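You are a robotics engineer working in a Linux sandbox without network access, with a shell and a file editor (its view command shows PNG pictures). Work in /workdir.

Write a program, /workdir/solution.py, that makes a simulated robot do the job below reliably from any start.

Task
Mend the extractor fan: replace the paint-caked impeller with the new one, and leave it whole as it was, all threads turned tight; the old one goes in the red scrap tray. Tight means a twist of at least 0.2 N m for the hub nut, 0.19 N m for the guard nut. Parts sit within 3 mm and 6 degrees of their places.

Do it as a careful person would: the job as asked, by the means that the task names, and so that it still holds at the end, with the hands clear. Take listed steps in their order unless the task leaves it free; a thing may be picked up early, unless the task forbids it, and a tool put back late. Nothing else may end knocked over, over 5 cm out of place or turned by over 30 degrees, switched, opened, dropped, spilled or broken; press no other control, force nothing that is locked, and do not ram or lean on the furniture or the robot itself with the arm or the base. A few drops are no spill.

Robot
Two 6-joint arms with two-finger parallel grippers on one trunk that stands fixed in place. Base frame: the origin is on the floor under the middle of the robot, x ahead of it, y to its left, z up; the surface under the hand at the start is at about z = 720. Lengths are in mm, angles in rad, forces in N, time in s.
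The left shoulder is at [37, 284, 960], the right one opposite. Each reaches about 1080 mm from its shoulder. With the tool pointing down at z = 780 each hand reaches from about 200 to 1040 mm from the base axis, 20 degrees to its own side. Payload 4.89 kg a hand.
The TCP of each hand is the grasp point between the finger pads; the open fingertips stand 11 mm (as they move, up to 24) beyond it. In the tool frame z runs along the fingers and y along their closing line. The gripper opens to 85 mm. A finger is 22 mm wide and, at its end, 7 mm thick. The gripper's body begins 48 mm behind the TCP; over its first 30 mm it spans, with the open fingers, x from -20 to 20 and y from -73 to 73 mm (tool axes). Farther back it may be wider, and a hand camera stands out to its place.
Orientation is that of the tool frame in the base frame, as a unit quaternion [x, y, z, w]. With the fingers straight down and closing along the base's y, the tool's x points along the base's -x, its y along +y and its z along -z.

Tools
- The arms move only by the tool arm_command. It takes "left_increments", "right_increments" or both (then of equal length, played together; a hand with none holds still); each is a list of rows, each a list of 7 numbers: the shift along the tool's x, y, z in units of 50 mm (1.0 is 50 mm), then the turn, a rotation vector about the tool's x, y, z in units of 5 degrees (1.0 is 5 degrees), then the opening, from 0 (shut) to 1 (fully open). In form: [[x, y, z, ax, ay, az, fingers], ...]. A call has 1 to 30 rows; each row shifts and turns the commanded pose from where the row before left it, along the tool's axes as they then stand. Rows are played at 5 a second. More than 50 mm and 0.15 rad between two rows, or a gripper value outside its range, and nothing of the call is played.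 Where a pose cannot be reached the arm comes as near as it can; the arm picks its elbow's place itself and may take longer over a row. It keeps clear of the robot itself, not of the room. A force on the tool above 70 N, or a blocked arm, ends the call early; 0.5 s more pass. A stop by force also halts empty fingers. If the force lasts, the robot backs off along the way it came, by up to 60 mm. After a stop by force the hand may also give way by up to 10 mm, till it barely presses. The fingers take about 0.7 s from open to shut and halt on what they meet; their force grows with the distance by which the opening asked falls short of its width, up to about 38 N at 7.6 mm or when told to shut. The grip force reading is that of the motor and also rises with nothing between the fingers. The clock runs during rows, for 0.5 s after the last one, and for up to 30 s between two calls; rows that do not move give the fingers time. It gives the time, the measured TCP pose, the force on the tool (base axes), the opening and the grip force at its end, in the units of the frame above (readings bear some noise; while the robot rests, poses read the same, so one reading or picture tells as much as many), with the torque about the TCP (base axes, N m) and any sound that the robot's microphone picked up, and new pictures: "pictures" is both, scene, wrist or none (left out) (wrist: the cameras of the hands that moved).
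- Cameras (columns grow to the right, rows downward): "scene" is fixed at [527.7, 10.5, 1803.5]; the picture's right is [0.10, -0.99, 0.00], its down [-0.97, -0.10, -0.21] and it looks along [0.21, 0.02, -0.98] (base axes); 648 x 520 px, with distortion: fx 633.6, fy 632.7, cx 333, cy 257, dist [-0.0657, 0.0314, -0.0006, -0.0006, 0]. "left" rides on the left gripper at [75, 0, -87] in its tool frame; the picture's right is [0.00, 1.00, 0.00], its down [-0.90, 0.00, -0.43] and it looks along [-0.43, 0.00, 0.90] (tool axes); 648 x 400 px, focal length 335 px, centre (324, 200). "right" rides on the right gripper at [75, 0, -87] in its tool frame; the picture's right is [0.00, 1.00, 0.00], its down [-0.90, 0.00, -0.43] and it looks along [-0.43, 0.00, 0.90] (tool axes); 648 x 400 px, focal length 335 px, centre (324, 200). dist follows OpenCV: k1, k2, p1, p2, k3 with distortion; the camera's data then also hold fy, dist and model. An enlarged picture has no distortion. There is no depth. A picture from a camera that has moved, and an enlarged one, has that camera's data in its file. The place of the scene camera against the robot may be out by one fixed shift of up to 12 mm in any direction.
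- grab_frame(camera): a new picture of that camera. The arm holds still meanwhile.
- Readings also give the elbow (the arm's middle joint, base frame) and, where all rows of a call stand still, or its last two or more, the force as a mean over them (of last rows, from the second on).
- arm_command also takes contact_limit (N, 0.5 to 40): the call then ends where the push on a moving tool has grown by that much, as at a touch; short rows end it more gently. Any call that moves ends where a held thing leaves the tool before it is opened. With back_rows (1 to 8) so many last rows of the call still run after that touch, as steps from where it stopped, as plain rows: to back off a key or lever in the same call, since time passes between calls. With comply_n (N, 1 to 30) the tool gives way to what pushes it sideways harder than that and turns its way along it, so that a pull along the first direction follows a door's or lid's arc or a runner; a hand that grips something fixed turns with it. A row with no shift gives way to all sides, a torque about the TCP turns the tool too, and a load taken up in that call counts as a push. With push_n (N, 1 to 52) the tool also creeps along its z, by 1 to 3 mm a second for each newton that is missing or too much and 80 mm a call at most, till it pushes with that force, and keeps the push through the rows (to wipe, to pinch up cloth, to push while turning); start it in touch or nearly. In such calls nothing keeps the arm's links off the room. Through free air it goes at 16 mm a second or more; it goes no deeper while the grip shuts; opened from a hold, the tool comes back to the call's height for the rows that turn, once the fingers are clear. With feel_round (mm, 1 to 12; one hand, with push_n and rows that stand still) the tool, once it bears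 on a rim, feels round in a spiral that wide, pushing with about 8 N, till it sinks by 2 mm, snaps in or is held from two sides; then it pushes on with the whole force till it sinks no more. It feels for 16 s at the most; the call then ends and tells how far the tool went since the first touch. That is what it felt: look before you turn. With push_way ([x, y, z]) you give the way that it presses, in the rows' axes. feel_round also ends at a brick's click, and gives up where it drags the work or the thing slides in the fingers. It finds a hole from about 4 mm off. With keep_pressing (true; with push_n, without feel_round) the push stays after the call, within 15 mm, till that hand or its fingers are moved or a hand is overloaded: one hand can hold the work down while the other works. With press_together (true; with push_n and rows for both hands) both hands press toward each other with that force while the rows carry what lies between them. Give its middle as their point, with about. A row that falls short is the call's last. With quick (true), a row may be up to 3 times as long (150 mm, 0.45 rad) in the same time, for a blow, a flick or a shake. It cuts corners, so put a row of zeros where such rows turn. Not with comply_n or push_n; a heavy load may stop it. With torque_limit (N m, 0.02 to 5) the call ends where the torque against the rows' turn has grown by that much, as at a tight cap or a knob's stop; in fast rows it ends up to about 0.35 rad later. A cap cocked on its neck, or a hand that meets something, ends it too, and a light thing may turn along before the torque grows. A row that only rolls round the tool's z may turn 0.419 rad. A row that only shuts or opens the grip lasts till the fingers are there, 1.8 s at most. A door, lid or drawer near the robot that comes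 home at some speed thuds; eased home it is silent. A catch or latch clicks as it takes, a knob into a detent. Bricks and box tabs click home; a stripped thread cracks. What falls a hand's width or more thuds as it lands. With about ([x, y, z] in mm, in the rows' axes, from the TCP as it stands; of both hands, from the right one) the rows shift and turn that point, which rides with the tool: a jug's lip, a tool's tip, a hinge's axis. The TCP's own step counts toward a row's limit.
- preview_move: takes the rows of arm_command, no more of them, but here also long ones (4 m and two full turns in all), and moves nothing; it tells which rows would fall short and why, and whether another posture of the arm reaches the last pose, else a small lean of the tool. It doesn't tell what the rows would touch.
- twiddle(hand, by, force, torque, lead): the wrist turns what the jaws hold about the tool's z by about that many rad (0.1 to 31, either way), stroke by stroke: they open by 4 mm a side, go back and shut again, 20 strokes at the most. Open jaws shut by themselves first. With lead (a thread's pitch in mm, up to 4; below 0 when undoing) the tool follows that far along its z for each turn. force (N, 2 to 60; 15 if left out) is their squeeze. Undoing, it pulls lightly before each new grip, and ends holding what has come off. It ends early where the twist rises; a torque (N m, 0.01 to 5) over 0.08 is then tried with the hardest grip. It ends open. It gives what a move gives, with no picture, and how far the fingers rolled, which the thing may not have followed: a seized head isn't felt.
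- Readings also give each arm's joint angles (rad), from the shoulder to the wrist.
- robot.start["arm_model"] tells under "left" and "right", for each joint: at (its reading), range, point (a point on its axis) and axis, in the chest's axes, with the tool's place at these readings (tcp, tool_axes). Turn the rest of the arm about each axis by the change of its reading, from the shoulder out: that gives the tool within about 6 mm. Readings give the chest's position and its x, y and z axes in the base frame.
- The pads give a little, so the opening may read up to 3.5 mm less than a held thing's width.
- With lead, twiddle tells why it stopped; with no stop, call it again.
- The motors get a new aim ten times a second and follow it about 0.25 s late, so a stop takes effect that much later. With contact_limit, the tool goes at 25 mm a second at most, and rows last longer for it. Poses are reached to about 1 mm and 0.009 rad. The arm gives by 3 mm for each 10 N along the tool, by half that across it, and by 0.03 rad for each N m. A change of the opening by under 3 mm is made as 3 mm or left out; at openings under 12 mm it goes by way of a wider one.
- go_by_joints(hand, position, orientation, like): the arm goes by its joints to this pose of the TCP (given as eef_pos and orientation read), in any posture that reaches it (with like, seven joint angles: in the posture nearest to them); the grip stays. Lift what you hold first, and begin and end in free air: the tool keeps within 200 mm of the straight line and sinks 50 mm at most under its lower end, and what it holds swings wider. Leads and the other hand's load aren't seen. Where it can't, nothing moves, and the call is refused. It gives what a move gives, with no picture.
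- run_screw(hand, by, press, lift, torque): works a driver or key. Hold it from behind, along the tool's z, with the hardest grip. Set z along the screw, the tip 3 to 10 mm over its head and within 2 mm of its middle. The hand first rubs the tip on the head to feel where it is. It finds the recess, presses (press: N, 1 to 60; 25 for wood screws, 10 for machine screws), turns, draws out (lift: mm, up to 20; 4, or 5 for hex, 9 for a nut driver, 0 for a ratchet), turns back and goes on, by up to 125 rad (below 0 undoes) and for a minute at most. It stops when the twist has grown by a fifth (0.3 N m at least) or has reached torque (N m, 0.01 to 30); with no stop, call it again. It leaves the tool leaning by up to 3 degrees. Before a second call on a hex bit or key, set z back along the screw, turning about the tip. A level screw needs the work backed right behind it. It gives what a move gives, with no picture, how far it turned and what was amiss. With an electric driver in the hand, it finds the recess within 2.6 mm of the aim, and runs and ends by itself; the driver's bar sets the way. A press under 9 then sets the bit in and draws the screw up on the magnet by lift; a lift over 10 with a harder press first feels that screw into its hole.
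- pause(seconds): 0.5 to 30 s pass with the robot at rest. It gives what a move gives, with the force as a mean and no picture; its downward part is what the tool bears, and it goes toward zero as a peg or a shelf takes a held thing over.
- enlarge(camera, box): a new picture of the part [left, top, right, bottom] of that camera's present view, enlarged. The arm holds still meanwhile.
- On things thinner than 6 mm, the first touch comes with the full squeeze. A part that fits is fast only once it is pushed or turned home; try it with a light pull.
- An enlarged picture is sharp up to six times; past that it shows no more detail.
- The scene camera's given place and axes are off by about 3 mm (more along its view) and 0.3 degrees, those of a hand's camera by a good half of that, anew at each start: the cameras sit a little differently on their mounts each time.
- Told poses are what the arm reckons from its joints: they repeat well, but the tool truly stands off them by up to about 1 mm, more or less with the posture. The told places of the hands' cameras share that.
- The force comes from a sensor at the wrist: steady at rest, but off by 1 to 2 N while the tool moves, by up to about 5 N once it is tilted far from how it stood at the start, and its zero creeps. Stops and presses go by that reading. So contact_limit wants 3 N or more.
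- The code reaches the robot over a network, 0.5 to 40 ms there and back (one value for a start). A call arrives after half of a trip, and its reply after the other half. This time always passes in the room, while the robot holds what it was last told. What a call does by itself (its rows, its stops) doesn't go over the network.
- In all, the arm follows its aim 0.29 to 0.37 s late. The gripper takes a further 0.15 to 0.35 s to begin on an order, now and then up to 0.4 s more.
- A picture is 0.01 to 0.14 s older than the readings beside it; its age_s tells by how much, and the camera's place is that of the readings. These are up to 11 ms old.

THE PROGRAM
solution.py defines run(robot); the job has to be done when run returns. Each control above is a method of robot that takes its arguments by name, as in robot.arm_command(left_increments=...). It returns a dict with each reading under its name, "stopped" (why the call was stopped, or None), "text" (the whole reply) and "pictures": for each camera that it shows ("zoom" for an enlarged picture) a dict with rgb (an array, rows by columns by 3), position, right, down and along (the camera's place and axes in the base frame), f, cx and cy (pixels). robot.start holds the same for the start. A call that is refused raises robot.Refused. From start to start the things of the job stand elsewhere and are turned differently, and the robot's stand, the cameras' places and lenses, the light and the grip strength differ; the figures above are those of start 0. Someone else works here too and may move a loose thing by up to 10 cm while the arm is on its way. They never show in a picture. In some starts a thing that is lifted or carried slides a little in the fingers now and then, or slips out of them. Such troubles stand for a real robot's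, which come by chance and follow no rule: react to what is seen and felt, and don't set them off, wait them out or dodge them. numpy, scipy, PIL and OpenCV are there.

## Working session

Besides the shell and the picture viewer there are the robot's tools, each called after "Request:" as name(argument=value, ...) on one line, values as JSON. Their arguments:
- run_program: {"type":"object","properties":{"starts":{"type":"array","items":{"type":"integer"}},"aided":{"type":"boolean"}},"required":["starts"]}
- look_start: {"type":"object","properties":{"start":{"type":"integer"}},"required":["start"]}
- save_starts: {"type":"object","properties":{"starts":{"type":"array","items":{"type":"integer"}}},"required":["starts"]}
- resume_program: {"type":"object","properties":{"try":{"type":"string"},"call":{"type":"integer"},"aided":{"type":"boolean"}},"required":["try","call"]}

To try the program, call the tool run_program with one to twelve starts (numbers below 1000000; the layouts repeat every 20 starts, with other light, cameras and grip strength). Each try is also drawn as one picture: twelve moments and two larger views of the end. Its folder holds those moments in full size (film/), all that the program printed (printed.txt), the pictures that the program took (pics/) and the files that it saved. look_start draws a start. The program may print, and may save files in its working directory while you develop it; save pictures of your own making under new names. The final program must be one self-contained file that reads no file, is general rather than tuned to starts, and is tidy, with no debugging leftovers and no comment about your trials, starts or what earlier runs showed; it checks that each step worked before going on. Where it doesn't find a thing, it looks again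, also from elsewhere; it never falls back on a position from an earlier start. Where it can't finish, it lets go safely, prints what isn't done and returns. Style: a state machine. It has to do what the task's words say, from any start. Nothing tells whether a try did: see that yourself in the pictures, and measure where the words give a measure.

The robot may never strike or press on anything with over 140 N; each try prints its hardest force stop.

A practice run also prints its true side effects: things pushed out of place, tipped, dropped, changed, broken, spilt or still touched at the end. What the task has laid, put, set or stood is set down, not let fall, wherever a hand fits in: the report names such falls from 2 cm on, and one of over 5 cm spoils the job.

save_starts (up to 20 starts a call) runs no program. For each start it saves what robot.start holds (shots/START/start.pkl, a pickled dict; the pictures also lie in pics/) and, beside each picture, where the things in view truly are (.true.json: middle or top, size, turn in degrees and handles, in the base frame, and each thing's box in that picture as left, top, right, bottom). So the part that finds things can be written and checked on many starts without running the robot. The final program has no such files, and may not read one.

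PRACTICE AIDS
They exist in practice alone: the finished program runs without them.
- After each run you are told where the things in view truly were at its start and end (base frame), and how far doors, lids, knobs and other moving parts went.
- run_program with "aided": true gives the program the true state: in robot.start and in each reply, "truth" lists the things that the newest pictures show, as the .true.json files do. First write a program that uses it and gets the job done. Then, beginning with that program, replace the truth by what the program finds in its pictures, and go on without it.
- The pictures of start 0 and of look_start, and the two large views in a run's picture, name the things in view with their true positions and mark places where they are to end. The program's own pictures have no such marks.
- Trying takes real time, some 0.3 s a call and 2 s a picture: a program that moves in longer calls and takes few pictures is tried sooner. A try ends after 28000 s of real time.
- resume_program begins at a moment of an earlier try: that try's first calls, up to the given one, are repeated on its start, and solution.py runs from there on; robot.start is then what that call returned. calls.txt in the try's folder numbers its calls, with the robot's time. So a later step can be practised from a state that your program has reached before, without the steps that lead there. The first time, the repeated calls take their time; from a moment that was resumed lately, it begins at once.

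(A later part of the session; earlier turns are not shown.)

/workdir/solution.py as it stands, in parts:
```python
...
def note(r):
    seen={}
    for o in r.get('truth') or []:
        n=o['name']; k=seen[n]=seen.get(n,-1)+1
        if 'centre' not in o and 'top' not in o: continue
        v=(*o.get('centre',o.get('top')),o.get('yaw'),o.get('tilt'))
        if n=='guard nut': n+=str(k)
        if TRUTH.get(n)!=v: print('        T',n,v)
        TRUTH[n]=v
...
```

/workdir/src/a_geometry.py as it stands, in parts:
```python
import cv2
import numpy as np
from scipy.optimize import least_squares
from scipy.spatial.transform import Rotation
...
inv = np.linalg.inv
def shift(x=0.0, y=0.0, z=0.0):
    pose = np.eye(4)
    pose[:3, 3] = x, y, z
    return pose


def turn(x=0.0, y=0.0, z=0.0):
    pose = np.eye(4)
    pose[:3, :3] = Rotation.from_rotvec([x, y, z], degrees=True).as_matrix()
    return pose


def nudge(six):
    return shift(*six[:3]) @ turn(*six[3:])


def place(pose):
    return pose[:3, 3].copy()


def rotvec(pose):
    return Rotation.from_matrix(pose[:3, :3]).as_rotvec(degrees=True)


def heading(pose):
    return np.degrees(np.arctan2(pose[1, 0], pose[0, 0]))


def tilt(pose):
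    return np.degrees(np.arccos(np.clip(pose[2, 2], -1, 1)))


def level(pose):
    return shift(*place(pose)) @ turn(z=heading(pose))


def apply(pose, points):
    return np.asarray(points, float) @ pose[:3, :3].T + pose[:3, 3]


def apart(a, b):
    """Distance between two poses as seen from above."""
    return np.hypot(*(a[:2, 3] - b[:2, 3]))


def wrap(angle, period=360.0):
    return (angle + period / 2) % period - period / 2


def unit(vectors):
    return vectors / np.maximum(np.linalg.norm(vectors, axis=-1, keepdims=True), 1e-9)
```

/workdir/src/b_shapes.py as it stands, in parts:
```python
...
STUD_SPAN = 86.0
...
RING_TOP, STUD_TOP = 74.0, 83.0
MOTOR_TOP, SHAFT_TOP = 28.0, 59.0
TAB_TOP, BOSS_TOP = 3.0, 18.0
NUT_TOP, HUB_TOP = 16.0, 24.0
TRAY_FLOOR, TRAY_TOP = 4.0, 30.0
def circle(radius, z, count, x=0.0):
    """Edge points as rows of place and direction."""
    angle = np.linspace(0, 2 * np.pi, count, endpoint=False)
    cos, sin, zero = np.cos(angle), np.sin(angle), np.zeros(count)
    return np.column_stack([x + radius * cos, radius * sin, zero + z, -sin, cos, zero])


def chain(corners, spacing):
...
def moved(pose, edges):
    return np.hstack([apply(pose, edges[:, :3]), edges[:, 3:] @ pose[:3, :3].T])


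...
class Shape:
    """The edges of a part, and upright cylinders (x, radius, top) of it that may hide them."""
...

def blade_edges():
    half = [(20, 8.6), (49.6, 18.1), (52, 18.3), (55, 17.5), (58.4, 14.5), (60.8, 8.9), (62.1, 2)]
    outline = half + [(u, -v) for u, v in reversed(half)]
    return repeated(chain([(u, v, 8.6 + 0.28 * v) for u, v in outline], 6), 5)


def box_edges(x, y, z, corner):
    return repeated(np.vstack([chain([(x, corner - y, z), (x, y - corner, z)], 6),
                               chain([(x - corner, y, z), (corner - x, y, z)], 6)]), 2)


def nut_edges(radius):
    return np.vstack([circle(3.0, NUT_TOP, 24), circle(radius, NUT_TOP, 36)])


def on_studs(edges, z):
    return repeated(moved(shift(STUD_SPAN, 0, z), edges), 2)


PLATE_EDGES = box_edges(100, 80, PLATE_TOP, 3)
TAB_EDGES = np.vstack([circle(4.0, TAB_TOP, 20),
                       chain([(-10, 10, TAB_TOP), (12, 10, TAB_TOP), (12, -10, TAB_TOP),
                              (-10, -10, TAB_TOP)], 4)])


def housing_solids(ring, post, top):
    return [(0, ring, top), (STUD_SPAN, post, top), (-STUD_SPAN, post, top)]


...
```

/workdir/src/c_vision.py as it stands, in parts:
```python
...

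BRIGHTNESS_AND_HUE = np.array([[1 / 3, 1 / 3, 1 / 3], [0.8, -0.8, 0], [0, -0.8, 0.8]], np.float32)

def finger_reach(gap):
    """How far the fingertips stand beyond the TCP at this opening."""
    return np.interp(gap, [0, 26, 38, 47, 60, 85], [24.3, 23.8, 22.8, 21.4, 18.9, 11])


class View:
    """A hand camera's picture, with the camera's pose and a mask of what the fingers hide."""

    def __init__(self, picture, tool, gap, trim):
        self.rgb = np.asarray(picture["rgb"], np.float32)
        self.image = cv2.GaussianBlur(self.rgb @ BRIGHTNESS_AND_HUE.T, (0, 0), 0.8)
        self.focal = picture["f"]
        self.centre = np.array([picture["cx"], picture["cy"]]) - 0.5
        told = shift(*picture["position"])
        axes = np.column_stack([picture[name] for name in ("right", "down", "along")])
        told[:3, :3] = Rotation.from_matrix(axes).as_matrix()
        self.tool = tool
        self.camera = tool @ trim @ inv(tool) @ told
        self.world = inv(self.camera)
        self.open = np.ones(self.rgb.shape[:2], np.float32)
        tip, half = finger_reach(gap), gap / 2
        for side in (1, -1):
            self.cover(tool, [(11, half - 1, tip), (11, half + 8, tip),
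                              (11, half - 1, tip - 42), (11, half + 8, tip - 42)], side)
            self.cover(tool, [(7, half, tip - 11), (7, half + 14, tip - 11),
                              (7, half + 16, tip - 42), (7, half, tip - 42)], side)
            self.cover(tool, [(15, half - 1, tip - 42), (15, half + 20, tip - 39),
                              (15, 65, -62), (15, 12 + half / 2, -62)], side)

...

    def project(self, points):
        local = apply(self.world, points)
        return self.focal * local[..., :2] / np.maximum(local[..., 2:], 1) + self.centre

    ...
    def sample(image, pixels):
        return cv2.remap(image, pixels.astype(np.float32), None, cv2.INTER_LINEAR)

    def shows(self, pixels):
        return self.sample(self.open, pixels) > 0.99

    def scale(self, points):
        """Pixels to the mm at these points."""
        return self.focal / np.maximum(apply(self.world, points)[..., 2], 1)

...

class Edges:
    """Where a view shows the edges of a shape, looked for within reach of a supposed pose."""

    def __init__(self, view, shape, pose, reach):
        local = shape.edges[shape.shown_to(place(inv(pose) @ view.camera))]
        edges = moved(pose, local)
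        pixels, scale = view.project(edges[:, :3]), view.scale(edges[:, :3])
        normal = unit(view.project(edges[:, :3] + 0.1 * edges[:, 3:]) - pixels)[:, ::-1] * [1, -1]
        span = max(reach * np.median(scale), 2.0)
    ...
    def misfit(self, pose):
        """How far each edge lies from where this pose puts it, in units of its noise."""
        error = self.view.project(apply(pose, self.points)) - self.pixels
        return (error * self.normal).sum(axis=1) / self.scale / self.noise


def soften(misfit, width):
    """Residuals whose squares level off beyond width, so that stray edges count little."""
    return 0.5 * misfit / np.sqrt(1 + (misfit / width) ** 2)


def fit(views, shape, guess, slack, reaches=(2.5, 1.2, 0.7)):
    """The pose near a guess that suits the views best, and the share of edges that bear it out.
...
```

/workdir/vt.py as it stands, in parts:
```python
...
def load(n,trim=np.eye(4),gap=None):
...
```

```bash
cd /workdir && python3 - <<'E'
import re
s=open('src/b_shapes.py').read()
a=s.index('def housing_solids'); 
s=s[:a]+'''HOUSING_SOLIDS = [(0, 76, RING_TOP + 5), (STUD_SPAN, 16, RING_TOP + 10),
                  (-STUD_SPAN, 16, RING_TOP + 10)]

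CLOSED_FAN = Shape([PLATE_EDGES, on_studs(nut_edges(12.0), RING_TOP + TAB_TOP)], 180, HOUSING_SOLIDS)
BASE_PLATE = Shape([PLATE_EDGES], 180, HOUSING_SOLIDS)
GUARD = Shape([on_studs(TAB_EDGES, 0), circle(17.5, BOSS_TOP, 40)], 180, [(0, 21, BOSS_TOP)])
GUARD_NUT = Shape([nut_edges(12.0)], None)
HUB_NUT = Shape([nut_edges(13.0)], None)
IMPELLER = Shape([blade_edges(), circle(4.3, HUB_TOP, 24), circle(19, HUB_TOP, 40)], 72,
                 [(0, 20, HUB_TOP)])
TRAY = Shape([box_edges(82, 82, TRAY_TOP, 12)], 90)


'''
s=s.replace("                       chain([(-10, 10, TAB_TOP), (12, 10, TAB_TOP), (12, -10, TAB_TOP),\n                              (-10, -10, TAB_TOP)], 4)])\n\n\n","                       chain([(-10, 10, TAB_TOP), (12, 10, TAB_TOP), (12, -10, TAB_TOP),\n                              (-10, -10, TAB_TOP)], 4)])\n")
open('src/b_shapes.py','w').write(s)

s=open('src/c_vision.py').read()
a=s.index('        tip, half = finger_reach'); b=s.index('    def project')
s=s[:a]+'''        for x, corners in finger_outlines(finger_reach(gap), gap / 2):
            for side in (1, -1):
                self.cover(apply(tool, [(u, side * y, z) for y, z in corners for u in (x, -x)]))

    def cover(self, points):
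        """Mask what a convex body with these corners hides."""
        cv2.fillConvexPoly(self.open, cv2.convexHull(self.project(points).astype(np.int32)), 0)

    def is_red(self, points):
        red, green, blue = np.median(self.sample(self.rgb, self.project(points)[None])[0], axis=0)
        return red > 1.6 * max(green, blue)

'''+s[b:]
s=s.replace('''class View:''','''def finger_outlines(tip, half):
    """Pad, finger and knuckle, each as its half width and its corners in the tool's y and z."""
    return [(11, [(half - 1, tip), (half + 8, tip), (half - 1, tip - 42), (half + 8, tip - 42)]),
            (7, [(half, tip - 11), (half + 14, tip - 11), (half + 16, tip - 42), (half, tip - 42)]),
            (15, [(half - 1, tip - 42), (half + 20, tip - 39), (65, -62), (12 + half / 2, -62)])]


class View:''')
s=s.rstrip('\n')+'''


def calibrate(views, shape, guess, slack):
    """The correction of a camera's mount, and the pose of a shape, on which all views agree."""
    slack = np.concatenate([MOUNT_SLACK, slack])
    found = [Edges(view, shape, fit([view], shape, guess, ROUGH, (6, 3, 1.2))[0], 0.8)
             for view in views]

    def outcome(trial):
        change = trial * slack
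        return nudge(change[:6]), guess @ nudge(change[6:])

    def misfits(trial):
        trim, pose = outcome(trial)
        return np.concatenate([e.misfit(e.view.tool @ inv(e.view.tool @ trim) @ pose) for e in found])

    change = np.zeros(12)
    for width in (30, 5, 1.5):
        change = least_squares(lambda trial: np.concatenate([soften(misfits(trial), width), trial]),
                               change, method="lm").x
    share = (np.abs(misfits(change)) < 2.5).sum() / max(sum(e.visible for e in found), 1)
    return *outcome(change), share


'''
s=s.replace('''BRIGHTNESS_AND_HUE =''','''MOUNT_SLACK = (2, 2, 2, 0.25, 0.25, 0.25)
ROUGH = (5, 5, 5, 1, 1, 3)
BRIGHTNESS_AND_HUE =''')
open('src/c_vision.py','w').write(s)
E
cat > src/d_arm.py <<'E'
# ---------------------------------------------------------------------------------------------
# Parts and arms.
# ---------------------------------------------------------------------------------------------

DOWN = turn(y=180)
STROKE_END = 157.5
TOUCH = 4.0


class Setback(Exception):
    """A step went wrong in a way that a fresh attempt may mend."""


@dataclass(eq=False)
class Part:
    name: str
    shape: Shape
    top: float
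    red: bool = False
    width: float = 0.0          # between the fingers
    depth: float = 0.0          # of the fingertips under its top
    seat: np.ndarray = None     # its place in the housing
    peg: float = 0.0            # top of the stud or shaft that it goes over, in the housing
    spot: tuple = None          # where it is put aside, from the fan
    pose: np.ndarray = None     # where it was last known to be

    def hull(self, pose):
        """Points of a body that encloses the part."""
        edges = self.shape.edges[:, :3] * [1, 1, 0]
        rim = circle(0.75 * self.shape.radius, 0, 16)[:, :3]
        foot = np.vstack([edges + 3 * unit(edges), rim])
        return apply(pose, np.vstack([foot, foot + [0, 0, self.top / 2], edges / 2 + [0, 0, self.top]]))


class Arm:
    """An arm with its gripper and its camera.

    stance is the tool's orientation at work, heel how far its lowest point lies off its axis.
    """

    def __init__(self, robot, side, stance, heel, home):
        self.robot, self.side, self.stance, self.heel = robot, side, stance, heel
        self.reply = robot.start
        self.base = np.add(robot.start["chest position"], robot.start["arm_model"][side]["point"][0])
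        self.home = shift(*home) @ stance
        self.aim = self.pose
        self.opening = 1.0
        self.trim = np.eye(4)
        self.first_view = View(robot.start["pictures"][side], self.pose, self.gap, self.trim)
        self.load, self.held = None, None

    def reading(self, name):
        return self.reply[f"{self.side}_{name}"]

    @property
    def pose(self):
        pose = shift(*self.reading("eef_pos"))
        pose[:3, :3] = Rotation.from_quat(self.reading("orientation")).as_matrix()
        return pose

    @property
    def gap(self):
        return self.reading("finger_gap")

    @property
    def roll(self):
        return np.degrees(self.reading("joint angles")[-1])

    def pause(self):
        self.reply = self.robot.pause(seconds=0.5)

    def feel(self, count):
        """The mean upward force and the mean twist about the upright, with the arm at rest."""
        samples = []
        for _ in range(count):
            self.pause()
            samples.append([self.reading("mean force")[2], self.reading("wrist_torque")[2]])
        return np.mean(samples, axis=0)

    def play(self, steps, **options):
        """Play steps given in the tool's frame; tells whether a limit in options ended them."""
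        rows = [[*(place(step) / 50).tolist(), *(rotvec(step) / 5).tolist(), float(self.opening)]
                for step in steps]
        for first in range(0, len(rows), 30):
            self.reply = self.robot.arm_command(
                **{f"{self.side}_increments": rows[first:first + 30]}, pictures="none", **options)
            if self.reply["stopped"]:
                break
        stopped = self.reply["stopped"]
        self.aim = self.pose if stopped or "push_n" in options else reduce(np.matmul, steps, self.aim)
        if self.load:
            self.check_load(stopped)
        if stopped and not options:
            raise Setback(f"the {self.side} arm was {stopped}")
        return bool(stopped)

    def check_load(self, stopped):
        part = self.load
        part.pose = self.pose @ self.held
        if stopped and "left the tool" in stopped:
            self.pause()
        if self.gap < part.width - 7:
            self.load = None
            raise Setback(f"the {part.name} slipped out of the fingers")

    def move(self, *goals, pace=40.0, **options):
        """Go through the goals in straight lines, by at most pace in each row."""
        poses = [self.aim]
        for goal in goals:
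            start = poses[-1]
            offset, swing = place(goal) - place(start), rotvec(inv(start) @ goal)
            count = int(max(np.linalg.norm(offset) / pace, np.linalg.norm(swing) / 8)) + 1
            poses += [shift(*offset * share) @ start @ turn(*swing * share)
                      for share in np.arange(1, count + 1) / count]
        return self.play([inv(a) @ b for a, b in zip(poses, poses[1:])], **options)

    def rise(self, height, **options):
        return self.move(shift(z=height) @ self.aim, **options)

    def settle(self, goal):
        """Come down on a goal, and again with the error taken out, until the tool is right on it."""
        for _ in range(4):
            self.move(shift(z=8) @ goal, goal, pace=15)
            if apart(self.pose, goal) < 0.4 and np.linalg.norm(rotvec(inv(goal) @ self.pose)) < 0.35:
                return
            self.aim = self.pose

    def twist(self, angle, lead=0.0, **options):
        """Roll the wrist, clockwise as the tool looks, and advance by lead for each full turn."""
        count = int(abs(angle) / 23) + 1
        return self.play([shift(z=lead * angle / count / 360) @ turn(z=angle / count)] * count, **options)

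    def roll_to(self, roll, lead=0.0, **options):
        return self.twist(roll - self.roll, lead, **options)

    def open(self, gap):
        self.load, self.opening = None, min(gap / 85, 1.0)
        self.play([np.eye(4)])

    def shut_on(self, part):
        self.open(0)
        if abs(self.gap - part.width) > 5:
            raise Setback(f"the fingers missed the {part.name}")
        self.load = part

    def look(self, part=None):
        """A view from the hand's camera; of a part, enlarged round its last known place."""
        self.pause()
        if part is None:
            picture = self.robot.grab_frame(camera=self.side)["pictures"][self.side]
        else:
            middle = apply(self.first_view.tool @ inv(self.pose @ self.trim) @ part.pose, [0, 0, part.top])
            half = (part.shape.radius + 14) * self.first_view.scale(middle) * np.array([1.62, 1])
            size = np.array(self.first_view.open.shape[::-1])
            half = np.minimum(half, size / 2)
            centre = np.clip(self.first_view.project(middle), half, size - half)
            box = [int(edge) for edge in (*(centre - half), *(centre + half))]
            picture = self.robot.enlarge(camera=self.side, box=box)["pictures"]["zoom"]
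        view = View(picture, self.pose, self.gap, self.trim)
        if self.load and self.load is not part:
            view.cover(self.load.hull(self.load.pose))
        return view


E
python3 - <<'E'
s=open('/workdir/src/a_geometry.py').read()
s=s.replace('import cv2\n','from dataclasses import dataclass\nfrom functools import reduce\n\nimport cv2\n',1)
open('/workdir/src/a_geometry.py','w').write(s)
E
grep -n "mean" runs/0*/printed.txt | head -5; python3 -c "
import pickle; s=pickle.load(open('/workdir/shots/0/start.pkl','rb')); print(s['arm_model']['right'].keys(), s['arm_model']['right']['point'][0], s['chest position'])"
```

```text
runs/004_start4/printed.txt:9:dict_keys(['stopped', 'text', 'clock', 'left_eef_pos', 'left_orientation', 'left_contact_force', 'left_mean force', 'left_wrist_torque', 'left_finger_gap', 'left_grasp_force', 'left_joint angles', 'left_elbow', 'right_eef_pos', 'right_orientation', 'right_contact_force', 'right_mean force', 'right_wrist_torque', 'right_finger_gap', 'right_grasp_force', 'right_joint angles', 'right_elbow', 'chest position', 'chest axes', 'fingers rolled', 'strokes', 'truth', 'pictures'])
dict_keys(['at', 'range', 'point', 'axis', 'slides', 'tcp', 'tool_axes']) [60.0, -420.0, 0.0] [0.0, 0.0, 960.0]
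```

```bash
cd /workdir && cat > src/e_job.py <<'E'
# ---------------------------------------------------------------------------------------------
# The job. The right arm works on the fan. The left arm, leaning so that its elbow stays under
# the shelf, ferries the impellers between the right arm and the far end of the bench.
# ---------------------------------------------------------------------------------------------

WORK_AREA = shift(820, -120, 728) @ turn(z=-90)
SPARES_AREA, TRAY_AREA = shift(-140, 330), shift(60, 320)
UNDER_SHELF = (-100, 350, 175)
LOOKOUTS = [(0, 0), (-40, 40), (0, -130), (0, 130), (-130, 0), (110, 0), (-130, -150), (-130, 150)]
PROBES = [(0, 0), (1.2, 0), (-1.2, 0), (0, 1.2), (0, -1.2), (0, 0)]
REACH = 860.0
HAND_RADIUS, HAND_DEPTH, CLEARANCE, STAND_OFF = 85.0, 25.0, 10.0, 55.0

FREE = (5, 5, 5, 6, 6, 4)
FLAT = (3, 3, 0.01, 0.01, 0.01, 2)
SNUG = (1.5, 1.5, 0.2, 0.3, 0.3, 3)

PITCH = 1.0
GIVE = 0.5      # mm that hand and pads give for each newton along the tool
TIGHT = 0.3     # N m
ATTEMPTS = 6


class Workshop:
    """What the robot knows of the things on the bench, and how it handles them."""

    def __init__(self, robot):
        self.right = Arm(robot, "right", DOWN, 0, home=(560, -520, 950))
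        self.left = Arm(robot, "left", turn(z=-145) @ turn(y=42) @ DOWN, 11, home=(480, 240, 900))
        self.housing = Part("housing", CLOSED_FAN, RING_TOP + TAB_TOP + NUT_TOP)
        self.tray = Part("scrap tray", TRAY, TRAY_TOP, red=True)
        self.guard = Part("guard", GUARD, BOSS_TOP, width=40, depth=9.4, seat=shift(z=RING_TOP),
                          peg=STUD_TOP, spot=(0, -290), seated=True)
        self.guard_nuts = [
            Part(f"{name} guard nut", GUARD_NUT, NUT_TOP, red=False, width=26, depth=9.8,
                 seat=shift(x, 0, RING_TOP + TAB_TOP), peg=STUD_TOP, spot=spot, seated=True)
            for name, x, spot in (("first", -STUD_SPAN, (-270, -240)),
                                  ("second", STUD_SPAN, (-270, -370)))]
        self.hub_nut = Part("hub nut", HUB_NUT, NUT_TOP, red=True, width=26, depth=10.5,
                            seat=shift(z=MOTOR_TOP + HUB_TOP), peg=SHAFT_TOP, spot=(-270, -110),
                            seated=True)
        self.old, self.new = (
            Part(f"{name} impeller", IMPELLER, HUB_TOP, width=38, depth=9.5, seat=shift(z=MOTOR_TOP),
                 peg=SHAFT_TOP, spot=(-260, 60), seated=name == "old") for name in ("old", "new"))
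        self.parts = [self.housing, self.tray, self.guard, *self.guard_nuts, self.hub_nut,
                      self.old, self.new]
        self.bench = shift(*place(WORK_AREA))

    # Moving about

    def others(self, part):
        return [other for other in self.parts if other is not part and other.pose is not None]

    def room(self, pose, part):
        """The distance from a place to the nearest thing other than part."""
        return min(apart(pose, other.pose) - other.shape.radius for other in self.others(part))

    def safe(self, arm, tool):
        """The tool's pose, raised as far as hand and load need to clear all that stands near."""
        radius = max(HAND_RADIUS, arm.load.shape.radius if arm.load else 0)
        tops = [other.height for other in self.others(arm.load)
                if apart(other.pose, tool) < radius + other.shape.radius]
        hang = -place(arm.stance @ arm.held)[2] if arm.load else HAND_DEPTH
        floor = max(tops + [place(self.bench)[2]]) + CLEARANCE + hang
        return shift(z=max(floor - place(tool)[2], 0)) @ tool

    def travel(self, arm, goal):
        """Go over whatever is in the way to above a goal; a load is carried as low as can be."""
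        if arm is self.right and abs(arm.roll) > 120:
            arm.move(self.safe(arm, arm.aim))
            arm.roll_to(0)
        goal = self.safe(arm, goal)
        for _ in range(2):
            way = [self.safe(arm, shift(z=-500 if arm.load else 0) @ pose)
                   for pose in line(arm.aim, goal, 30)]
            heights = maximum_filter1d([place(pose)[2] for pose in way], 3 if arm.load else 1)
            way = [shift(z=z - place(pose)[2]) @ pose for z, pose in zip(heights, way)]
            arm.move(self.safe(arm, arm.aim), *way, goal)
            arm.aim = arm.pose
            if np.linalg.norm(place(arm.pose) - place(goal)) < 5:
                return
        raise Setback(f"the {arm.side} arm fell short of its goal")

    def go_home(self, arm):
        if apart(arm.aim, arm.home) > 10:
            self.travel(arm, arm.home)

    def viewpoint(self, arm, near, height):
        """A pose of the hand from which its camera overlooks a place."""
        ahead = unit((arm.stance @ arm.first_view.mount)[:3, 2] * [1, 1, 0])
        spot = place(near) - 0.35 * height * ahead + [0, 0, height]
        if arm is self.left:
            spot = np.minimum(spot, apply(self.bench, UNDER_SHELF))
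        out = (spot - arm.base) * [1, 1, 0]
        spot -= unit(out) * max(np.linalg.norm(out) - REACH, 0)
        return shift(*spot) @ arm.stance

    # Seeing

    def recognise(self, view, part, near, radius):
        """Take the part's pose from a view; tells whether it shows within radius of a pose."""
        for score, pose in search(view, part.shape, near, radius):
            if score < 0.4:
                break
            pose, share = fit([view], part.shape, pose, FREE if part.width else ROUGH, (4, 2, 1))
            face = apply(pose, circle(0.65 * part.shape.radius, part.top, 24)[:, :3])
            twin = any(other.shape is part.shape and apart(other.pose, pose) < 15
                       for other in self.others(part))
            if share > 0.6 and not twin and part.red in (None, view.is_red(face)):
                part.pose = pose if part.width else level(pose)
                return True
        return False

    def find(self, arm, part, near=None):
        """Look for a part round its last known place, from one viewpoint after another."""
        near = level(part.pose if near is None else near)
        floors = [place(self.bench)[2] - (4 if part.width else 0)]
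        if part.width and apart(near, self.housing.pose) < self.housing.shape.radius + 30:
            floors += [place(self.housing.pose)[2] + z for z in (place(part.seat)[2], STUD_TOP)]
        arm.open(85)
        for lookout in LOOKOUTS:
            middles = [shift(*lookout, floor - place(near)[2]) @ near for floor in floors]
            self.travel(arm, self.viewpoint(arm, middles[0], 170 + part.shape.radius))
            view = arm.look()
            if any(self.recognise(view, part, middle, 130 + part.shape.radius / 2) for middle in middles):
                return
        raise Setback(f"the {part.name} is nowhere to be seen")

    def measure(self, arm, part):
        """Take a part's exact pose from two close views; tells whether it was still there."""
        over = self.safe(arm, self.grasp(arm, part) @ shift(z=-STAND_OFF))
        aside = shift(0, 60, -25)
        if arm is self.right:
            aside = turn(z=80 if self.grip_yaw(arm, part) > 0 else -80)
        arm.open(part.width + 20)
        self.travel(arm, over @ aside)
        views = [arm.look(part)]
        arm.move(over)
        views.append(arm.look(part))
        poses = [search(view, part.shape, level(part.pose), 12, 36)[0][1] for view in views]
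        pose, share = fit(views, part.shape, triangulate(views, poses, part.top), FREE)
        if share > 0.6:
            part.pose = level(pose) if tilt(pose) < 2.5 else pose
        return share > 0.6

    def follow_housing(self):
        """Note any small move of the housing; tells whether it shows about where it was."""
        pose, share = fit([self.right.look()], BASE_PLATE, self.housing.pose, FLAT)
        if share > 0.6 and stray(BASE_PLATE, pose, self.housing.pose) > 0.8:
            self.housing.pose = pose
        return share > 0.6

    def visit_housing(self):
        """Clear the way for the right arm, and make sure of the housing and what sits in it."""
        self.go_home(self.left)
        for _ in range(2):
            self.travel(self.right, shift(*apply(self.housing.pose, [0, 0, 165])) @ DOWN)
            if self.follow_housing():
                for part in self.parts:
                    part.pose = self.seat(part) if part.seated else part.pose
                return
            self.find(self.right, self.housing)
        raise Setback("the housing does not show clearly")

    def seat(self, part):
        return self.housing.pose @ part.seat

    def check_seated(self, part):
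        if not self.measure(self.right, part):
            raise Setback(f"the {part.name} does not show in its place")
        error = inv(self.seat(part)) @ part.pose
        if np.linalg.norm(place(error)) > 2 or tilt(error) > 3:
            raise Setback(f"the {part.name} does not sit right")
        part.seated = True

    # Taking and putting

    def grip_yaw(self, arm, part):
        """How to turn the hand: the guard's tabs in view, or else the fingers clear of things."""
        if part is self.guard:
            return wrap(heading(part.pose) + 90, 180)
        if arm is self.left or apart(part.pose, self.housing.pose) < STUD_SPAN + 5:
            return 0

        def finger_room(yaw):
            fingers = [shift(*place(part.pose)) @ turn(z=yaw) @ shift(y=side * (part.width / 2 + 20))
                       for side in (1, -1)]
            return min(15, *(self.room(finger, part) for finger in fingers))

        return max((0, 45, -45, 85), key=finger_room)

    def grasp(self, arm, part):
        yaw = self.grip_yaw(arm, part) - heading(part.pose)
        return (part.pose @ shift(z=part.top - part.depth) @ turn(z=yaw) @ arm.stance
                @ shift(arm.heel, 0, -finger_reach(part.width)))

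    def pick(self, arm, part):
        """Find a part and grip it where it is."""
        if not self.measure(arm, part):
            self.find(arm, part)
            if not self.measure(arm, part):
                raise Setback(f"the {part.name} does not show clearly")
        grasp = self.grasp(arm, part)
        arm.settle(grasp @ shift(z=-part.depth - 6))
        blocked = arm.move(grasp, pace=4, contact_limit=TOUCH)
        pose, share = fit([arm.look(part)], part.shape, part.pose, SNUG)
        if blocked or share < 0.5 or apart(pose, part.pose) > 2.5:
            raise Setback(f"the fingers did not get round the {part.name}")
        arm.zero = arm.feel(3)
        arm.shut_on(part)
        part.pose, _ = fit([arm.look(part)], part.shape, part.pose, SNUG)
        arm.held = inv(arm.pose) @ part.pose

    def is_fast(self, arm):
        """Whether the load resists a light pull; if not, it is left a little raised."""
        for _ in range(4):
            pull = arm.zero[0] - arm.feel(1)[0]
            if pull > 3:
                arm.rise(-GIVE * pull)
                return True
            arm.rise(GIVE * (5.5 - pull))
        return False

    def lift(self, arm):
        part = arm.load
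        if arm.move(self.safe(arm, shift(z=5) @ arm.aim), pace=5, contact_limit=2 * TOUCH):
            raise Setback(f"the {part.name} caught on something")
        part.seated = False

    def holding_at(self, arm, where, yaw=0.0):
        """The pose of the hand that holds its load at a place."""
        tool = turn(z=yaw) @ arm.stance
        return shift(*place(where) - place(tool @ arm.held)) @ tool

    def lower(self, arm, where, slack):
        """Lower the load until it bears; tells whether that was within slack above a place."""
        part = arm.load
        for limit in (TOUCH, 2 * TOUCH):
            arm.rise(place(where)[2] - place(part.pose)[2] - 12, pace=2, contact_limit=limit)
            if place(part.pose)[2] < place(where)[2] + slack:
                return True
        return False

    def release(self, arm):
        arm.open(max(arm.gap + 20, 45))
        arm.move(arm.aim @ shift(z=-30))

    def put_aside(self, arm):
        part = arm.load
        self.lift(arm)
        spots = [self.bench @ shift(*part.spot) @ shift(*offset)
                 for offset in ((0, 0), (-70, 0), (0, -70), (0, 70), (70, -70))]
        spot = max(spots, key=lambda pose: min(self.room(pose, part) - part.shape.radius, 40))
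        self.travel(arm, self.holding_at(arm, spot))
        self.lower(arm, spot, 4)
        self.release(arm)

    def bring_to_seat(self, part):
        """Carry the part over its seat, and see that neither it nor the housing has moved."""
        arm = self.right
        self.lift(arm)
        self.travel(arm, self.holding_at(arm, self.seat(part)))
        if not self.follow_housing():
            raise Setback("the housing has moved")
        view, expected = arm.look(part), arm.pose @ arm.held
        pose, share = fit([view], part.shape, expected, SNUG)
        if share < 0.5 or stray(part.shape, pose, expected) > 1.0:
            raise Setback(f"the {part.name} slid in the fingers")

    def line_up(self, part, yaw, probe):
        """Hold the part just over its stud or shaft."""
        entry = shift(*probe, part.peg + 4 - place(part.seat)[2]) @ self.seat(part)
        self.right.settle(self.holding_at(self.right, entry, yaw))

    # Threads

    def regrip(self, nut, end):
        """Let go, roll back towards one end of the stroke by whole flats, and grip again."""
        arm = self.right
        arm.open(nut.width + 13)
        arm.twist(45 * np.trunc(1.02 * (end - arm.roll) / 45))
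        arm.shut_on(nut)

    def unscrew(self, nut):
        arm = self.right
        for _ in range(14):
            if not self.is_fast(arm):
                return
            if arm.roll < 0:
                self.regrip(nut, STROKE_END)
            arm.roll_to(-STROKE_END, PITCH)
        raise Setback(f"the {nut.name} does not come off")

    def start_thread(self, nut):
        arm = self.right
        self.bring_to_seat(nut)
        for probe in PROBES:
            arm.roll_to(-STROKE_END)
            self.line_up(nut, heading(arm.aim @ inv(arm.stance)), probe)
            if arm.rise(-7, pace=1.5, contact_limit=TOUCH):
                arm.roll_to(STROKE_END, PITCH, push_n=5)
                if self.is_fast(arm):
                    return
            arm.move(self.safe(arm, arm.aim))
        raise Setback(f"the {nut.name} does not catch its thread")

    def screw_home(self, nut):
        """Run the nut down in long strokes, then tighten it in small steps by the twist felt."""
        arm, bearing, firm_steps = self.right, True, 0
        for _ in range(60):
            if arm.roll > STROKE_END - 5:
                self.regrip(nut, -STROKE_END)
            if not bearing:
                bearing = arm.roll_to(STROKE_END, PITCH, torque_limit=0.12)
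                continue
            arm.twist(4, PITCH)
            twist = arm.feel(3)[1] - arm.zero[1]
            bearing = twist > 0.08
            firm_steps += twist > 0.8 * TIGHT
            if twist > TIGHT or firm_steps == 4:
                return
        raise Setback(f"the {nut.name} does not get tight")


class Repair(Workshop):
    """The state machine. Each state starts and ends with empty hands, so it can be entered anew."""

    def states(self):
        first, second = self.guard_nuts
        return [
            ("draw back the left arm", self.draw_back),
            ("find the fan", self.survey_fan),
            ("find the new impeller", self.survey_spares),
            ("take off the first guard nut", partial(self.take_off_nut, first)),
            ("take off the second guard nut", partial(self.take_off_nut, second)),
            ("take off the guard", partial(self.take_off, self.guard)),
            ("take off the hub nut", partial(self.take_off_nut, self.hub_nut)),
            ("take off the old impeller", partial(self.take_off, self.old)),
            ("put the old impeller in the scrap tray", self.scrap_old_impeller),
            ("fetch the new impeller", self.fetch_new_impeller),
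            ("put on the new impeller", partial(self.put_on, self.new)),
            ("tighten the hub nut", partial(self.put_on_nut, self.hub_nut)),
            ("put on the guard", partial(self.put_on, self.guard)),
            ("tighten the first guard nut", partial(self.put_on_nut, first)),
            ("tighten the second guard nut", partial(self.put_on_nut, second)),
            ("take the hands away", self.clear_hands),
        ]

    def run(self, refusal):
        states, setbacks = self.states(), 0
        while states and setbacks < ATTEMPTS:
            name, step = states[0]
            try:
                step()
                states, setbacks = states[1:], 0
            except (Setback, refusal) as reason:
                print(f"While trying to {name}: {reason}.")
                setbacks += 1
                self.recover(refusal)
        if states:
            with suppress(Setback, refusal):
                self.clear_hands()
            print("Not done: " + ", ".join(name for name, _ in states) + ".")
        else:
            print("The fan is mended.")

    def recover(self, refusal):
        """Get both hands empty and off the work: a loose load is put aside, a fast one let go."""
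        for arm in (self.right, self.left):
            for _ in range(2):
                with suppress(Setback, refusal):
                    part = arm.load
                    if part and not (apart(part.pose, self.seat(part)) < 5 and self.is_fast(arm)):
                        self.put_aside(arm)
                    break
            if apart(arm.aim, arm.home) > 10:
                with suppress(Setback, refusal):
                    self.release(arm)

    def draw_back(self):
        self.left.move(shift(450, 180, place(self.left.aim)[2]) @ DOWN, self.left.home)

    def survey_fan(self):
        """Find the fan, feel its height, and set the right camera true by looking from all round."""
        arm, housing = self.right, self.housing
        self.find(arm, housing, WORK_AREA)
        boss = shift(*apply(housing.pose, [0, 0, RING_TOP + BOSS_TOP + finger_reach(0)])) @ DOWN
        arm.open(0)
        self.travel(arm, shift(z=25) @ boss)
        if not arm.rise(-45, pace=2, contact_limit=TOUCH):
            raise Setback("the guard was not felt")
        guess = shift(z=place(arm.pose)[2] - place(boss)[2]) @ housing.pose
        arm.rise(40)
        arm.open(85)
        views = []
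        for along, roll in ((0, -135), (60, -45), (-60, 45), (0, 135)):
            arm.move(shift(*apply(guess, [along, 0, 170]) - place(arm.aim)) @ arm.aim)
            arm.roll_to(roll)
            views.append(arm.look())
        housing.pose = self.true_camera(arm, views, guess, (5, 5, 0.3, 0.01, 0.01, 3))
        housing.shape = BASE_PLATE
        self.bench = shift(*place(housing.pose))

    def true_camera(self, arm, views, guess, slack):
        trim, pose, share = calibrate(views, CLOSED_FAN, guess, slack)
        if share < 0.6:
            raise Setback(f"the {arm.side} camera's views of the fan disagree")
        arm.trim = trim @ arm.trim
        return pose

    def survey_spares(self):
        """Set the left camera true on the fan, and see that the new impeller is at hand."""
        self.go_home(self.right)
        views = []
        for spot in ((-200, 30, 175), (-130, 50, 175)):
            self.travel(self.left, self.bench @ shift(*spot) @ self.left.stance)
            views.append(self.left.look())
        self.true_camera(self.left, views, self.housing.pose, (0.3, 0.3, 0.3, 0.01, 0.01, 0.05))
        self.find(self.left, self.new, self.bench @ SPARES_AREA)

    def take_off_nut(self, nut):
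        self.visit_housing()
        self.pick(self.right, nut)
        self.unscrew(nut)
        self.put_aside(self.right)

    def take_off(self, part):
        self.visit_housing()
        self.pick(self.right, part)
        if part is self.old and part.seated:
            self.new.seat = part.seat @ turn(z=heading(inv(self.housing.pose) @ part.pose))
        self.put_aside(self.right)

    def scrap_old_impeller(self):
        arm, tray = self.left, self.tray
        self.go_home(self.right)
        self.find(arm, tray, self.bench @ TRAY_AREA)
        self.pick(arm, self.old)
        self.lift(arm)
        self.travel(arm, self.holding_at(arm, tray.pose))
        if not self.recognise(arm.look(), tray, tray.pose, 110):
            raise Setback("the scrap tray has moved")
        self.travel(arm, self.holding_at(arm, tray.pose))
        if not self.lower(arm, tray.pose @ shift(z=TRAY_FLOOR), 8):
            raise Setback("the old impeller does not go down into the tray")
        self.release(arm)
        if not self.measure(arm, self.old) or apart(self.old.pose, tray.pose) > 25:
            raise Setback("the old impeller does not show in the tray")

    def fetch_new_impeller(self):
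        self.pick(self.left, self.new)
        self.put_aside(self.left)

    def put_on(self, part):
        arm = self.right
        self.visit_housing()
        self.pick(arm, part)
        self.bring_to_seat(part)
        yaw = wrap(heading(self.seat(part)) - heading(arm.stance @ arm.held), part.shape.period)
        for probe in PROBES:
            self.line_up(part, yaw, probe)
            if self.lower(arm, self.seat(part), 1.5):
                break
        else:
            raise Setback(f"the {part.name} does not go on")
        self.release(arm)
        self.check_seated(part)

    def put_on_nut(self, nut):
        arm = self.right
        self.visit_housing()
        self.pick(arm, nut)
        if not self.is_fast(arm):
            self.start_thread(nut)
        self.screw_home(nut)
        self.release(arm)
        self.check_seated(nut)

    def clear_hands(self):
        self.go_home(self.right)
        self.go_home(self.left)


def run(robot):
    Repair(robot).run(robot.Refused)
E
python3 - <<'E'
s=open('/workdir/src/a_geometry.py').read()
s=s.replace('from dataclasses import dataclass\nfrom functools import reduce\n','from contextlib import suppress\nfrom dataclasses import dataclass\nfrom functools import partial, reduce\n')
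s=s.replace('from scipy.optimize','from scipy.ndimage import maximum_filter1d\nfrom scipy.optimize')
s=s.replace('''def wrap(''','''def line(start, goal, pace):
    """Poses from after start up to goal, at most pace and 8 degrees apart."""
    offset, swing = place(goal) - place(start), rotvec(inv(start) @ goal)
    count = int(max(np.linalg.norm(offset) / pace, np.linalg.norm(swing) / 8.01)) + 1
    return [shift(*offset * share) @ start @ turn(*swing * share)
            for share in np.arange(1, count + 1) / count]


def wrap(''')
s=s.replace("np.linalg.norm(swing) / 8.01","np.linalg.norm(swing) / 8")
open('/workdir/src/a_geometry.py','w').write(s)

s=open('/workdir/src/c_vision.py').read()
s=s.replace('''        self.tool = tool
        self.camera = tool @ trim @ inv(tool) @ told
''','''        self.tool, self.mount = tool, inv(tool) @ told
        self.camera = tool @ trim @ self.mount
''')
s=s.replace('''        red, green, blue = np.median(self.sample(self.rgb, self.project(points)[None])[0], axis=0)
        return red > 1.6 * max(green, blue)
''','''        pixels = self.project(points)[None]
        red, green, blue = self.sample(self.rgb, pixels)[self.shows(pixels)].T
        return bool(2 * np.sum(red > 1.5 * np.maximum(green, blue)) > len(red))
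''')
s=s.replace('''class Edges:''','''def triangulate(views, poses, height):
    """The last pose, moved to where the rays to a point at this height in each pose cross."""
    points = [apply(pose, [0, 0, height]) for pose in poses]
    rays = [unit(point - place(view.camera)) for view, point in zip(views, points)]
    across = [np.eye(3) - np.outer(ray, ray) for ray in rays]
    crossing = np.linalg.solve(sum(across), sum(a @ point for a, point in zip(across, points)))
    return shift(*crossing - points[-1]) @ poses[-1]


class Edges:''')
open('/workdir/src/c_vision.py','w').write(s)

s=open('/workdir/src/b_shapes.py').read()
s=s.replace('''def blade_edges''','''def stray(shape, a, b):
    """How far the edges of a shape lie apart between two poses, at the most."""
    points = shape.edges[:, :3] if shape.period else [[0, 0, 0], [0, 0, NUT_TOP]]
    return np.linalg.norm(apply(a, points) - apply(b, points), axis=1).max()


def blade_edges''')
open('/workdir/src/b_shapes.py','w').write(s)

s=open('/workdir/src/d_arm.py').read()
a=s.index('        poses = [self.aim]'); b=s.index('        return self.play([inv(a)')
s=s[:a]+'''        poses = [self.aim]
        for goal in goals:
            poses += line(poses[-1], goal, pace)
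'''+s[b:]
s=s.replace("    red: bool = False\n","    red: bool = None\n")
s=s.replace('''    pose: np.ndarray = None     # where it was last known to be
''','''    seated: bool = False
    pose: np.ndarray = None     # where it was last known to be

    @property
    def height(self):
        """Of its highest point, over the floor."""
        return place(self.pose)[2] + self.top + self.shape.radius * np.sin(np.radians(tilt(self.pose)))
''')
s=s.replace("        self.load, self.held = None, None\n","        self.load, self.held, self.zero = None, None, np.zeros(2)\n")
s=s.replace('''        self.load, self.opening = None, min(gap / 85, 1.0)
        self.play([np.eye(4)])
''','''        self.load, opening = None, min(gap / 85, 1.0)
        if opening != self.opening:
            self.opening = opening
            self.play([np.eye(4)])
''')
open('/workdir/src/d_arm.py','w').write(s)
E
cat > src/z_dev.py <<'E'


# ======================= development wrapper =======================
import pickle as _pk, time as _tm, traceback as _tb, sys as _sys, os as _os
np.set_printoptions(suppress=True, precision=2, linewidth=220)
_LOG = open('log.txt', 'w'); _T0 = _tm.time(); _N = [0]; _TRUTH = {}; _CALLS = [0]
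_os.makedirs('v', exist_ok=True)
def _log(*a): print(*a, file=_LOG, flush=True)
def _six(P): return np.r_[place(P), tilt(P), heading(P)]
def _note(r):
    seen = {}
    for o in r.get('truth') or []:
        n = o['name']; k = seen[n] = seen.get(n, -1) + 1
        if 'centre' not in o: continue
        v = (*o['centre'], o.get('yaw'), o.get('tilt'))
        if n == 'guard nut': n += str(k)
        if _TRUTH.get(n) != v: _log('            T', n, v)
        _TRUTH[n] = v
def _caller():
    f = _sys._getframe(2); names = []
    while f and len(names) < 3:
        if f.f_code.co_name not in ('_w', 'move', 'rise', 'twist', '_play', '_look', '<lambda>', '<genexpr>', '<listcomp>'): names.append(f.f_code.co_name)
        f = f.f_back
    return '<'.join(names[:2])
_play0 = Arm.play
def _play(self, steps, **o):
    want = reduce(np.matmul, steps, self.aim)
    try: return _play0(self, steps, **o)
    finally:
        r = self.reply
        _log('  #%d %s %-26s t=%.1f n%d' % (_CALLS[0], self.side[0], _caller(), r['clock'], len(steps)), place(self.pose), 'e', (place(self.pose) - place(want)).round(1),
             rotvec(self.pose @ inv(want)).round(1), 'F', self.reading('contact_force'), 'Tz', self.reading('wrist_torque')[2], 'gap', self.gap, 'j6 %.0f' % self.roll, (r['stopped'] or '')[:90])
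        _note(r)
Arm.play = _play
_feel0 = Arm.feel
def _feel(self, n):
    v = _feel0(self, n); _log('      feel', _caller(), v, 'rel', v - self.zero); return v
Arm.feel = _feel
_vinit = View.__init__
def _vi(self, picture, tool, gap, trim):
    _vinit(self, picture, tool, gap, trim); self.n = _N[0]; _N[0] += 1
    p = {k: v for k, v in picture.items() if k != 'rgb'}; p.update(tool=tool, gap=gap, trim=trim, truth=None)
    _pk.dump(p, open('v/%03d.pkl' % self.n, 'wb')); cv2.imwrite('v/%03d.png' % self.n, np.asarray(picture['rgb'])[:, :, ::-1])
View.__init__ = _vi
def _sname(s): return next(k for k, v in globals().items() if v is s)
_fit0, _search0, _cal0 = fit, search, calibrate
def fit(views, shape, guess, slack, *a):
    P, q = _fit0(views, shape, guess, slack, *a)
    _log('      fit', _caller(), _sname(shape), 'v', [v.n for v in views], _six(P), 'd', place(P) - place(guess), 'stray %.2f' % stray(shape, P, guess), 'share %.2f' % q)
    _pk.dump(dict(views=[v.n for v in views], shape=_sname(shape), guess=guess, slack=slack, a=a, pose=P, share=q, who=_caller(), open=[v.open > .5 for v in views] if shape in (BASE_PLATE, TRAY) else None), open('fits.pkl', 'ab'))
    return P, q
def search(view, shape, near, radius, swing=180):
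    t = _tm.process_time(); c = _search0(view, shape, near, radius, swing)
    _log('      search', _sname(shape), 'v', view.n, 'near', place(near), 'best', _six(c[0][1]), np.array([s for s, _ in c]), '%.1fs' % (_tm.process_time() - t)); return c
def calibrate(views, shape, guess, slack):
    T, P, q = _cal0(views, shape, guess, slack); _log('      CALIB', place(T), rotvec(T), _six(P), 'share %.2f' % q); return T, P, q
_states0 = Repair.states
def _states(self):
    def w(name, f):
        def g():
            _log('== STATE', name, 'call', _CALLS[0], 'real %.0f' % (_tm.time() - _T0))
            _pk.dump(_snapshot(self, name), open('v/state_%04d.pkl' % _CALLS[0], 'wb'))
            try: f()
            except Exception as e: _log('!! SETBACK', name, ':', repr(e)); raise
        return name, g
    S = [w(*s) for s in _states0(self)]
    if RESUME:
        name = _restore(self, RESUME); S = S[[n for n, _ in S].index(name):]
    if LAST: S = S[:[n for n, _ in S].index(LAST) + 1]
    return S
Repair.states = _states
def _snapshot(s, name):
    return dict(name=name, calls=_CALLS[0], bench=s.bench.tolist(), arms=[(a.aim.tolist(), a.trim.tolist(), float(a.opening), a.first_view.mount.tolist()) for a in (s.right, s.left)],
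                parts=[(None if p.pose is None else p.pose.tolist(), None if p.seat is None else p.seat.tolist(), p.seated, _sname(p.shape)) for p in s.parts])
def _restore(s, d):
    s.bench = np.array(d['bench']); _CALLS[0] = d['calls']
    for a, (aim, trim, o, m) in zip((s.right, s.left), d['arms']): a.aim, a.trim, a.opening = np.array(aim), np.array(trim), o
    for p, (pose, seat, seated, sh) in zip(s.parts, d['parts']):
        p.pose = None if pose is None else np.array(pose); p.seat = None if seat is None else np.array(seat); p.seated = seated; p.shape = globals()[sh]
    return d['name']
class _Robot:
    def __init__(s, r):
        s._r = r; s.Refused = r.Refused; s.start = dict(r.start)
        if RESUME:
            s.start['pictures'] = {c: r.grab_frame(camera=c)['pictures'][c] for c in ('left', 'right')}
            s.start.update({k: v for k, v in r.pause(seconds=.5).items() if k != 'pictures'})
            s.start.setdefault('arm_model', {'right': {'point': [[60, -420, 0]]}, 'left': {'point': [[60, 420, 0]]}})
    def __getattr__(s, n):
        f = getattr(s._r, n)
        def g(**k): _CALLS[0] += 1; return f(**k)
        return g
_run0 = run
def run(robot):
    _note(robot.start)
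    try: _run0(_Robot(robot))
    except Exception: _log(_tb.format_exc()); raise
    _log('== END real %.0f' % (_tm.time() - _T0))
RESUME = None
LAST = None
E
cat > build.sh <<'E'
#!/bin/bash
# ./build.sh final | dev [extra python line]
cd /workdir
cat src/a_*.py src/b_*.py src/c_*.py src/d_*.py src/e_*.py > solution.py
if [ "$1" = dev ]; then cat src/z_dev.py >> solution.py; echo "$2" >> solution.py; fi
python3 -m py_compile solution.py && python3 -m pyflakes solution.py 2>/dev/null | head
E
chmod +x build.sh; ./build.sh dev; wc -l src/*; python3 - <<'E'
import os; os.chdir('/workdir/my')
exec(open('/workdir/solution.py').read())
import pickle
class R: start=pickle.load(open('/workdir/shots/0/start.pkl','rb'))
r=Repair(R); print(r.viewpoint(r.right,WORK_AREA,298), r.viewpoint(r.left,r.bench@TRAY_AREA,280))
E
```

```text
   78 src/a_geometry.py
  101 src/b_shapes.py
  201 src/c_vision.py
  168 src/d_arm.py
  485 src/e_job.py
   99 src/z_dev.py
 1132 total
[[  -1.      0.      0.    715.7 ]
 [   0.      1.      0.   -119.91]
 [  -0.      0.     -1.   1026.  ]
 [   0.      0.      0.      1.  ]] [[  0.61   0.57   0.55 720.  ]
 [  0.43  -0.82   0.38 143.54]
 [  0.67   0.    -0.74 903.  ]
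 [  0.     0.     0.     1.  ]]
```

Request:
run_program(starts=[0,3], aided=true)

```text
start 0: the program ran to its end; ended at 1349 s after 983 calls; force stops 0; side effects: none; picture: runs/019_start0/film.png
truly, at the start (base frame, mm): new impeller middle [703.0, 179.0, 740.0], turned 105.0 degrees; fan guard middle [825.0, -95.0, 811.0], turned -90.0 degrees; hub nut middle [825.0, -95.0, 788.0], turned -90.0 degrees; guard nut middle [825.0, -9.0, 813.0], turned -90.0 degrees; guard nut middle [825.0, -181.0, 813.0], turned -90.0 degrees; paint-caked impeller middle [825.0, -98.0, 768.0], turned -90.0 degrees; fan scrap top [903.0, 251.0, 732.0], turned -90.0 degrees; fan housing middle [825.0, -95.0, 770.0], turned -90.0 degrees; red scrap tray middle [903.0, 251.0, 743.0], turned -90.0 degrees; extractor fan board middle [825.0, -95.0, 724.0], turned -90.0 degrees
truly, at the end (base frame, mm): new impeller middle [825.0, -90.0, 768.0], turned 126.0 degrees; fan guard middle [828.0, -93.0, 811.0], turned -90.0 degrees; guard nut middle [828.0, -7.0, 813.0], turned 78.0 degrees; guard nut middle [827.0, -179.0, 813.0], turned 72.0 degrees; paint-caked impeller middle [904.0, 248.0, 744.0], turned -90.0 degrees; fan scrap top [903.0, 251.0, 732.0], turned -90.0 degrees
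While trying to put on the guard: the fingers did not get round the guard.
The fan is mended.

start 3: the program ran to its end; ended at 1376 s after 963 calls; force stops 0; side effects: none; picture: runs/019_start3/film.png
truly, at the start (base frame, mm): new impeller middle [647.0, 290.0, 738.0], turned 66.0 degrees; fan guard middle [825.0, -45.0, 811.0], turned -90.0 degrees; hub nut middle [825.0, -45.0, 788.0], turned -90.0 degrees; guard nut middle [825.0, 41.0, 813.0], turned -90.0 degrees; guard nut middle [825.0, -131.0, 813.0], turned -90.0 degrees; paint-caked impeller middle [825.0, -48.0, 768.0], turned -90.0 degrees; fan scrap top [903.0, 301.0, 732.0], turned -90.0 degrees; fan housing middle [825.0, -45.0, 770.0], turned -90.0 degrees; extractor fan board middle [825.0, -45.0, 724.0], turned -90.0 degrees
truly, at the end (base frame, mm): new impeller middle [824.0, -38.0, 768.0], turned 55.0 degrees; fan guard middle [821.0, -41.0, 811.0], turned -90.0 degrees; hub nut middle [822.0, -41.0, 788.0], turned 169.0 degrees; guard nut middle [822.0, 45.0, 813.0], turned -68.0 degrees; guard nut middle [821.0, -127.0, 813.0], turned -131.0 degrees; paint-caked impeller middle [904.0, 297.0, 744.0], turned -90.0 degrees; fan scrap top [903.0, 301.0, 732.0], turned -90.0 degrees
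The fan is mended.
```

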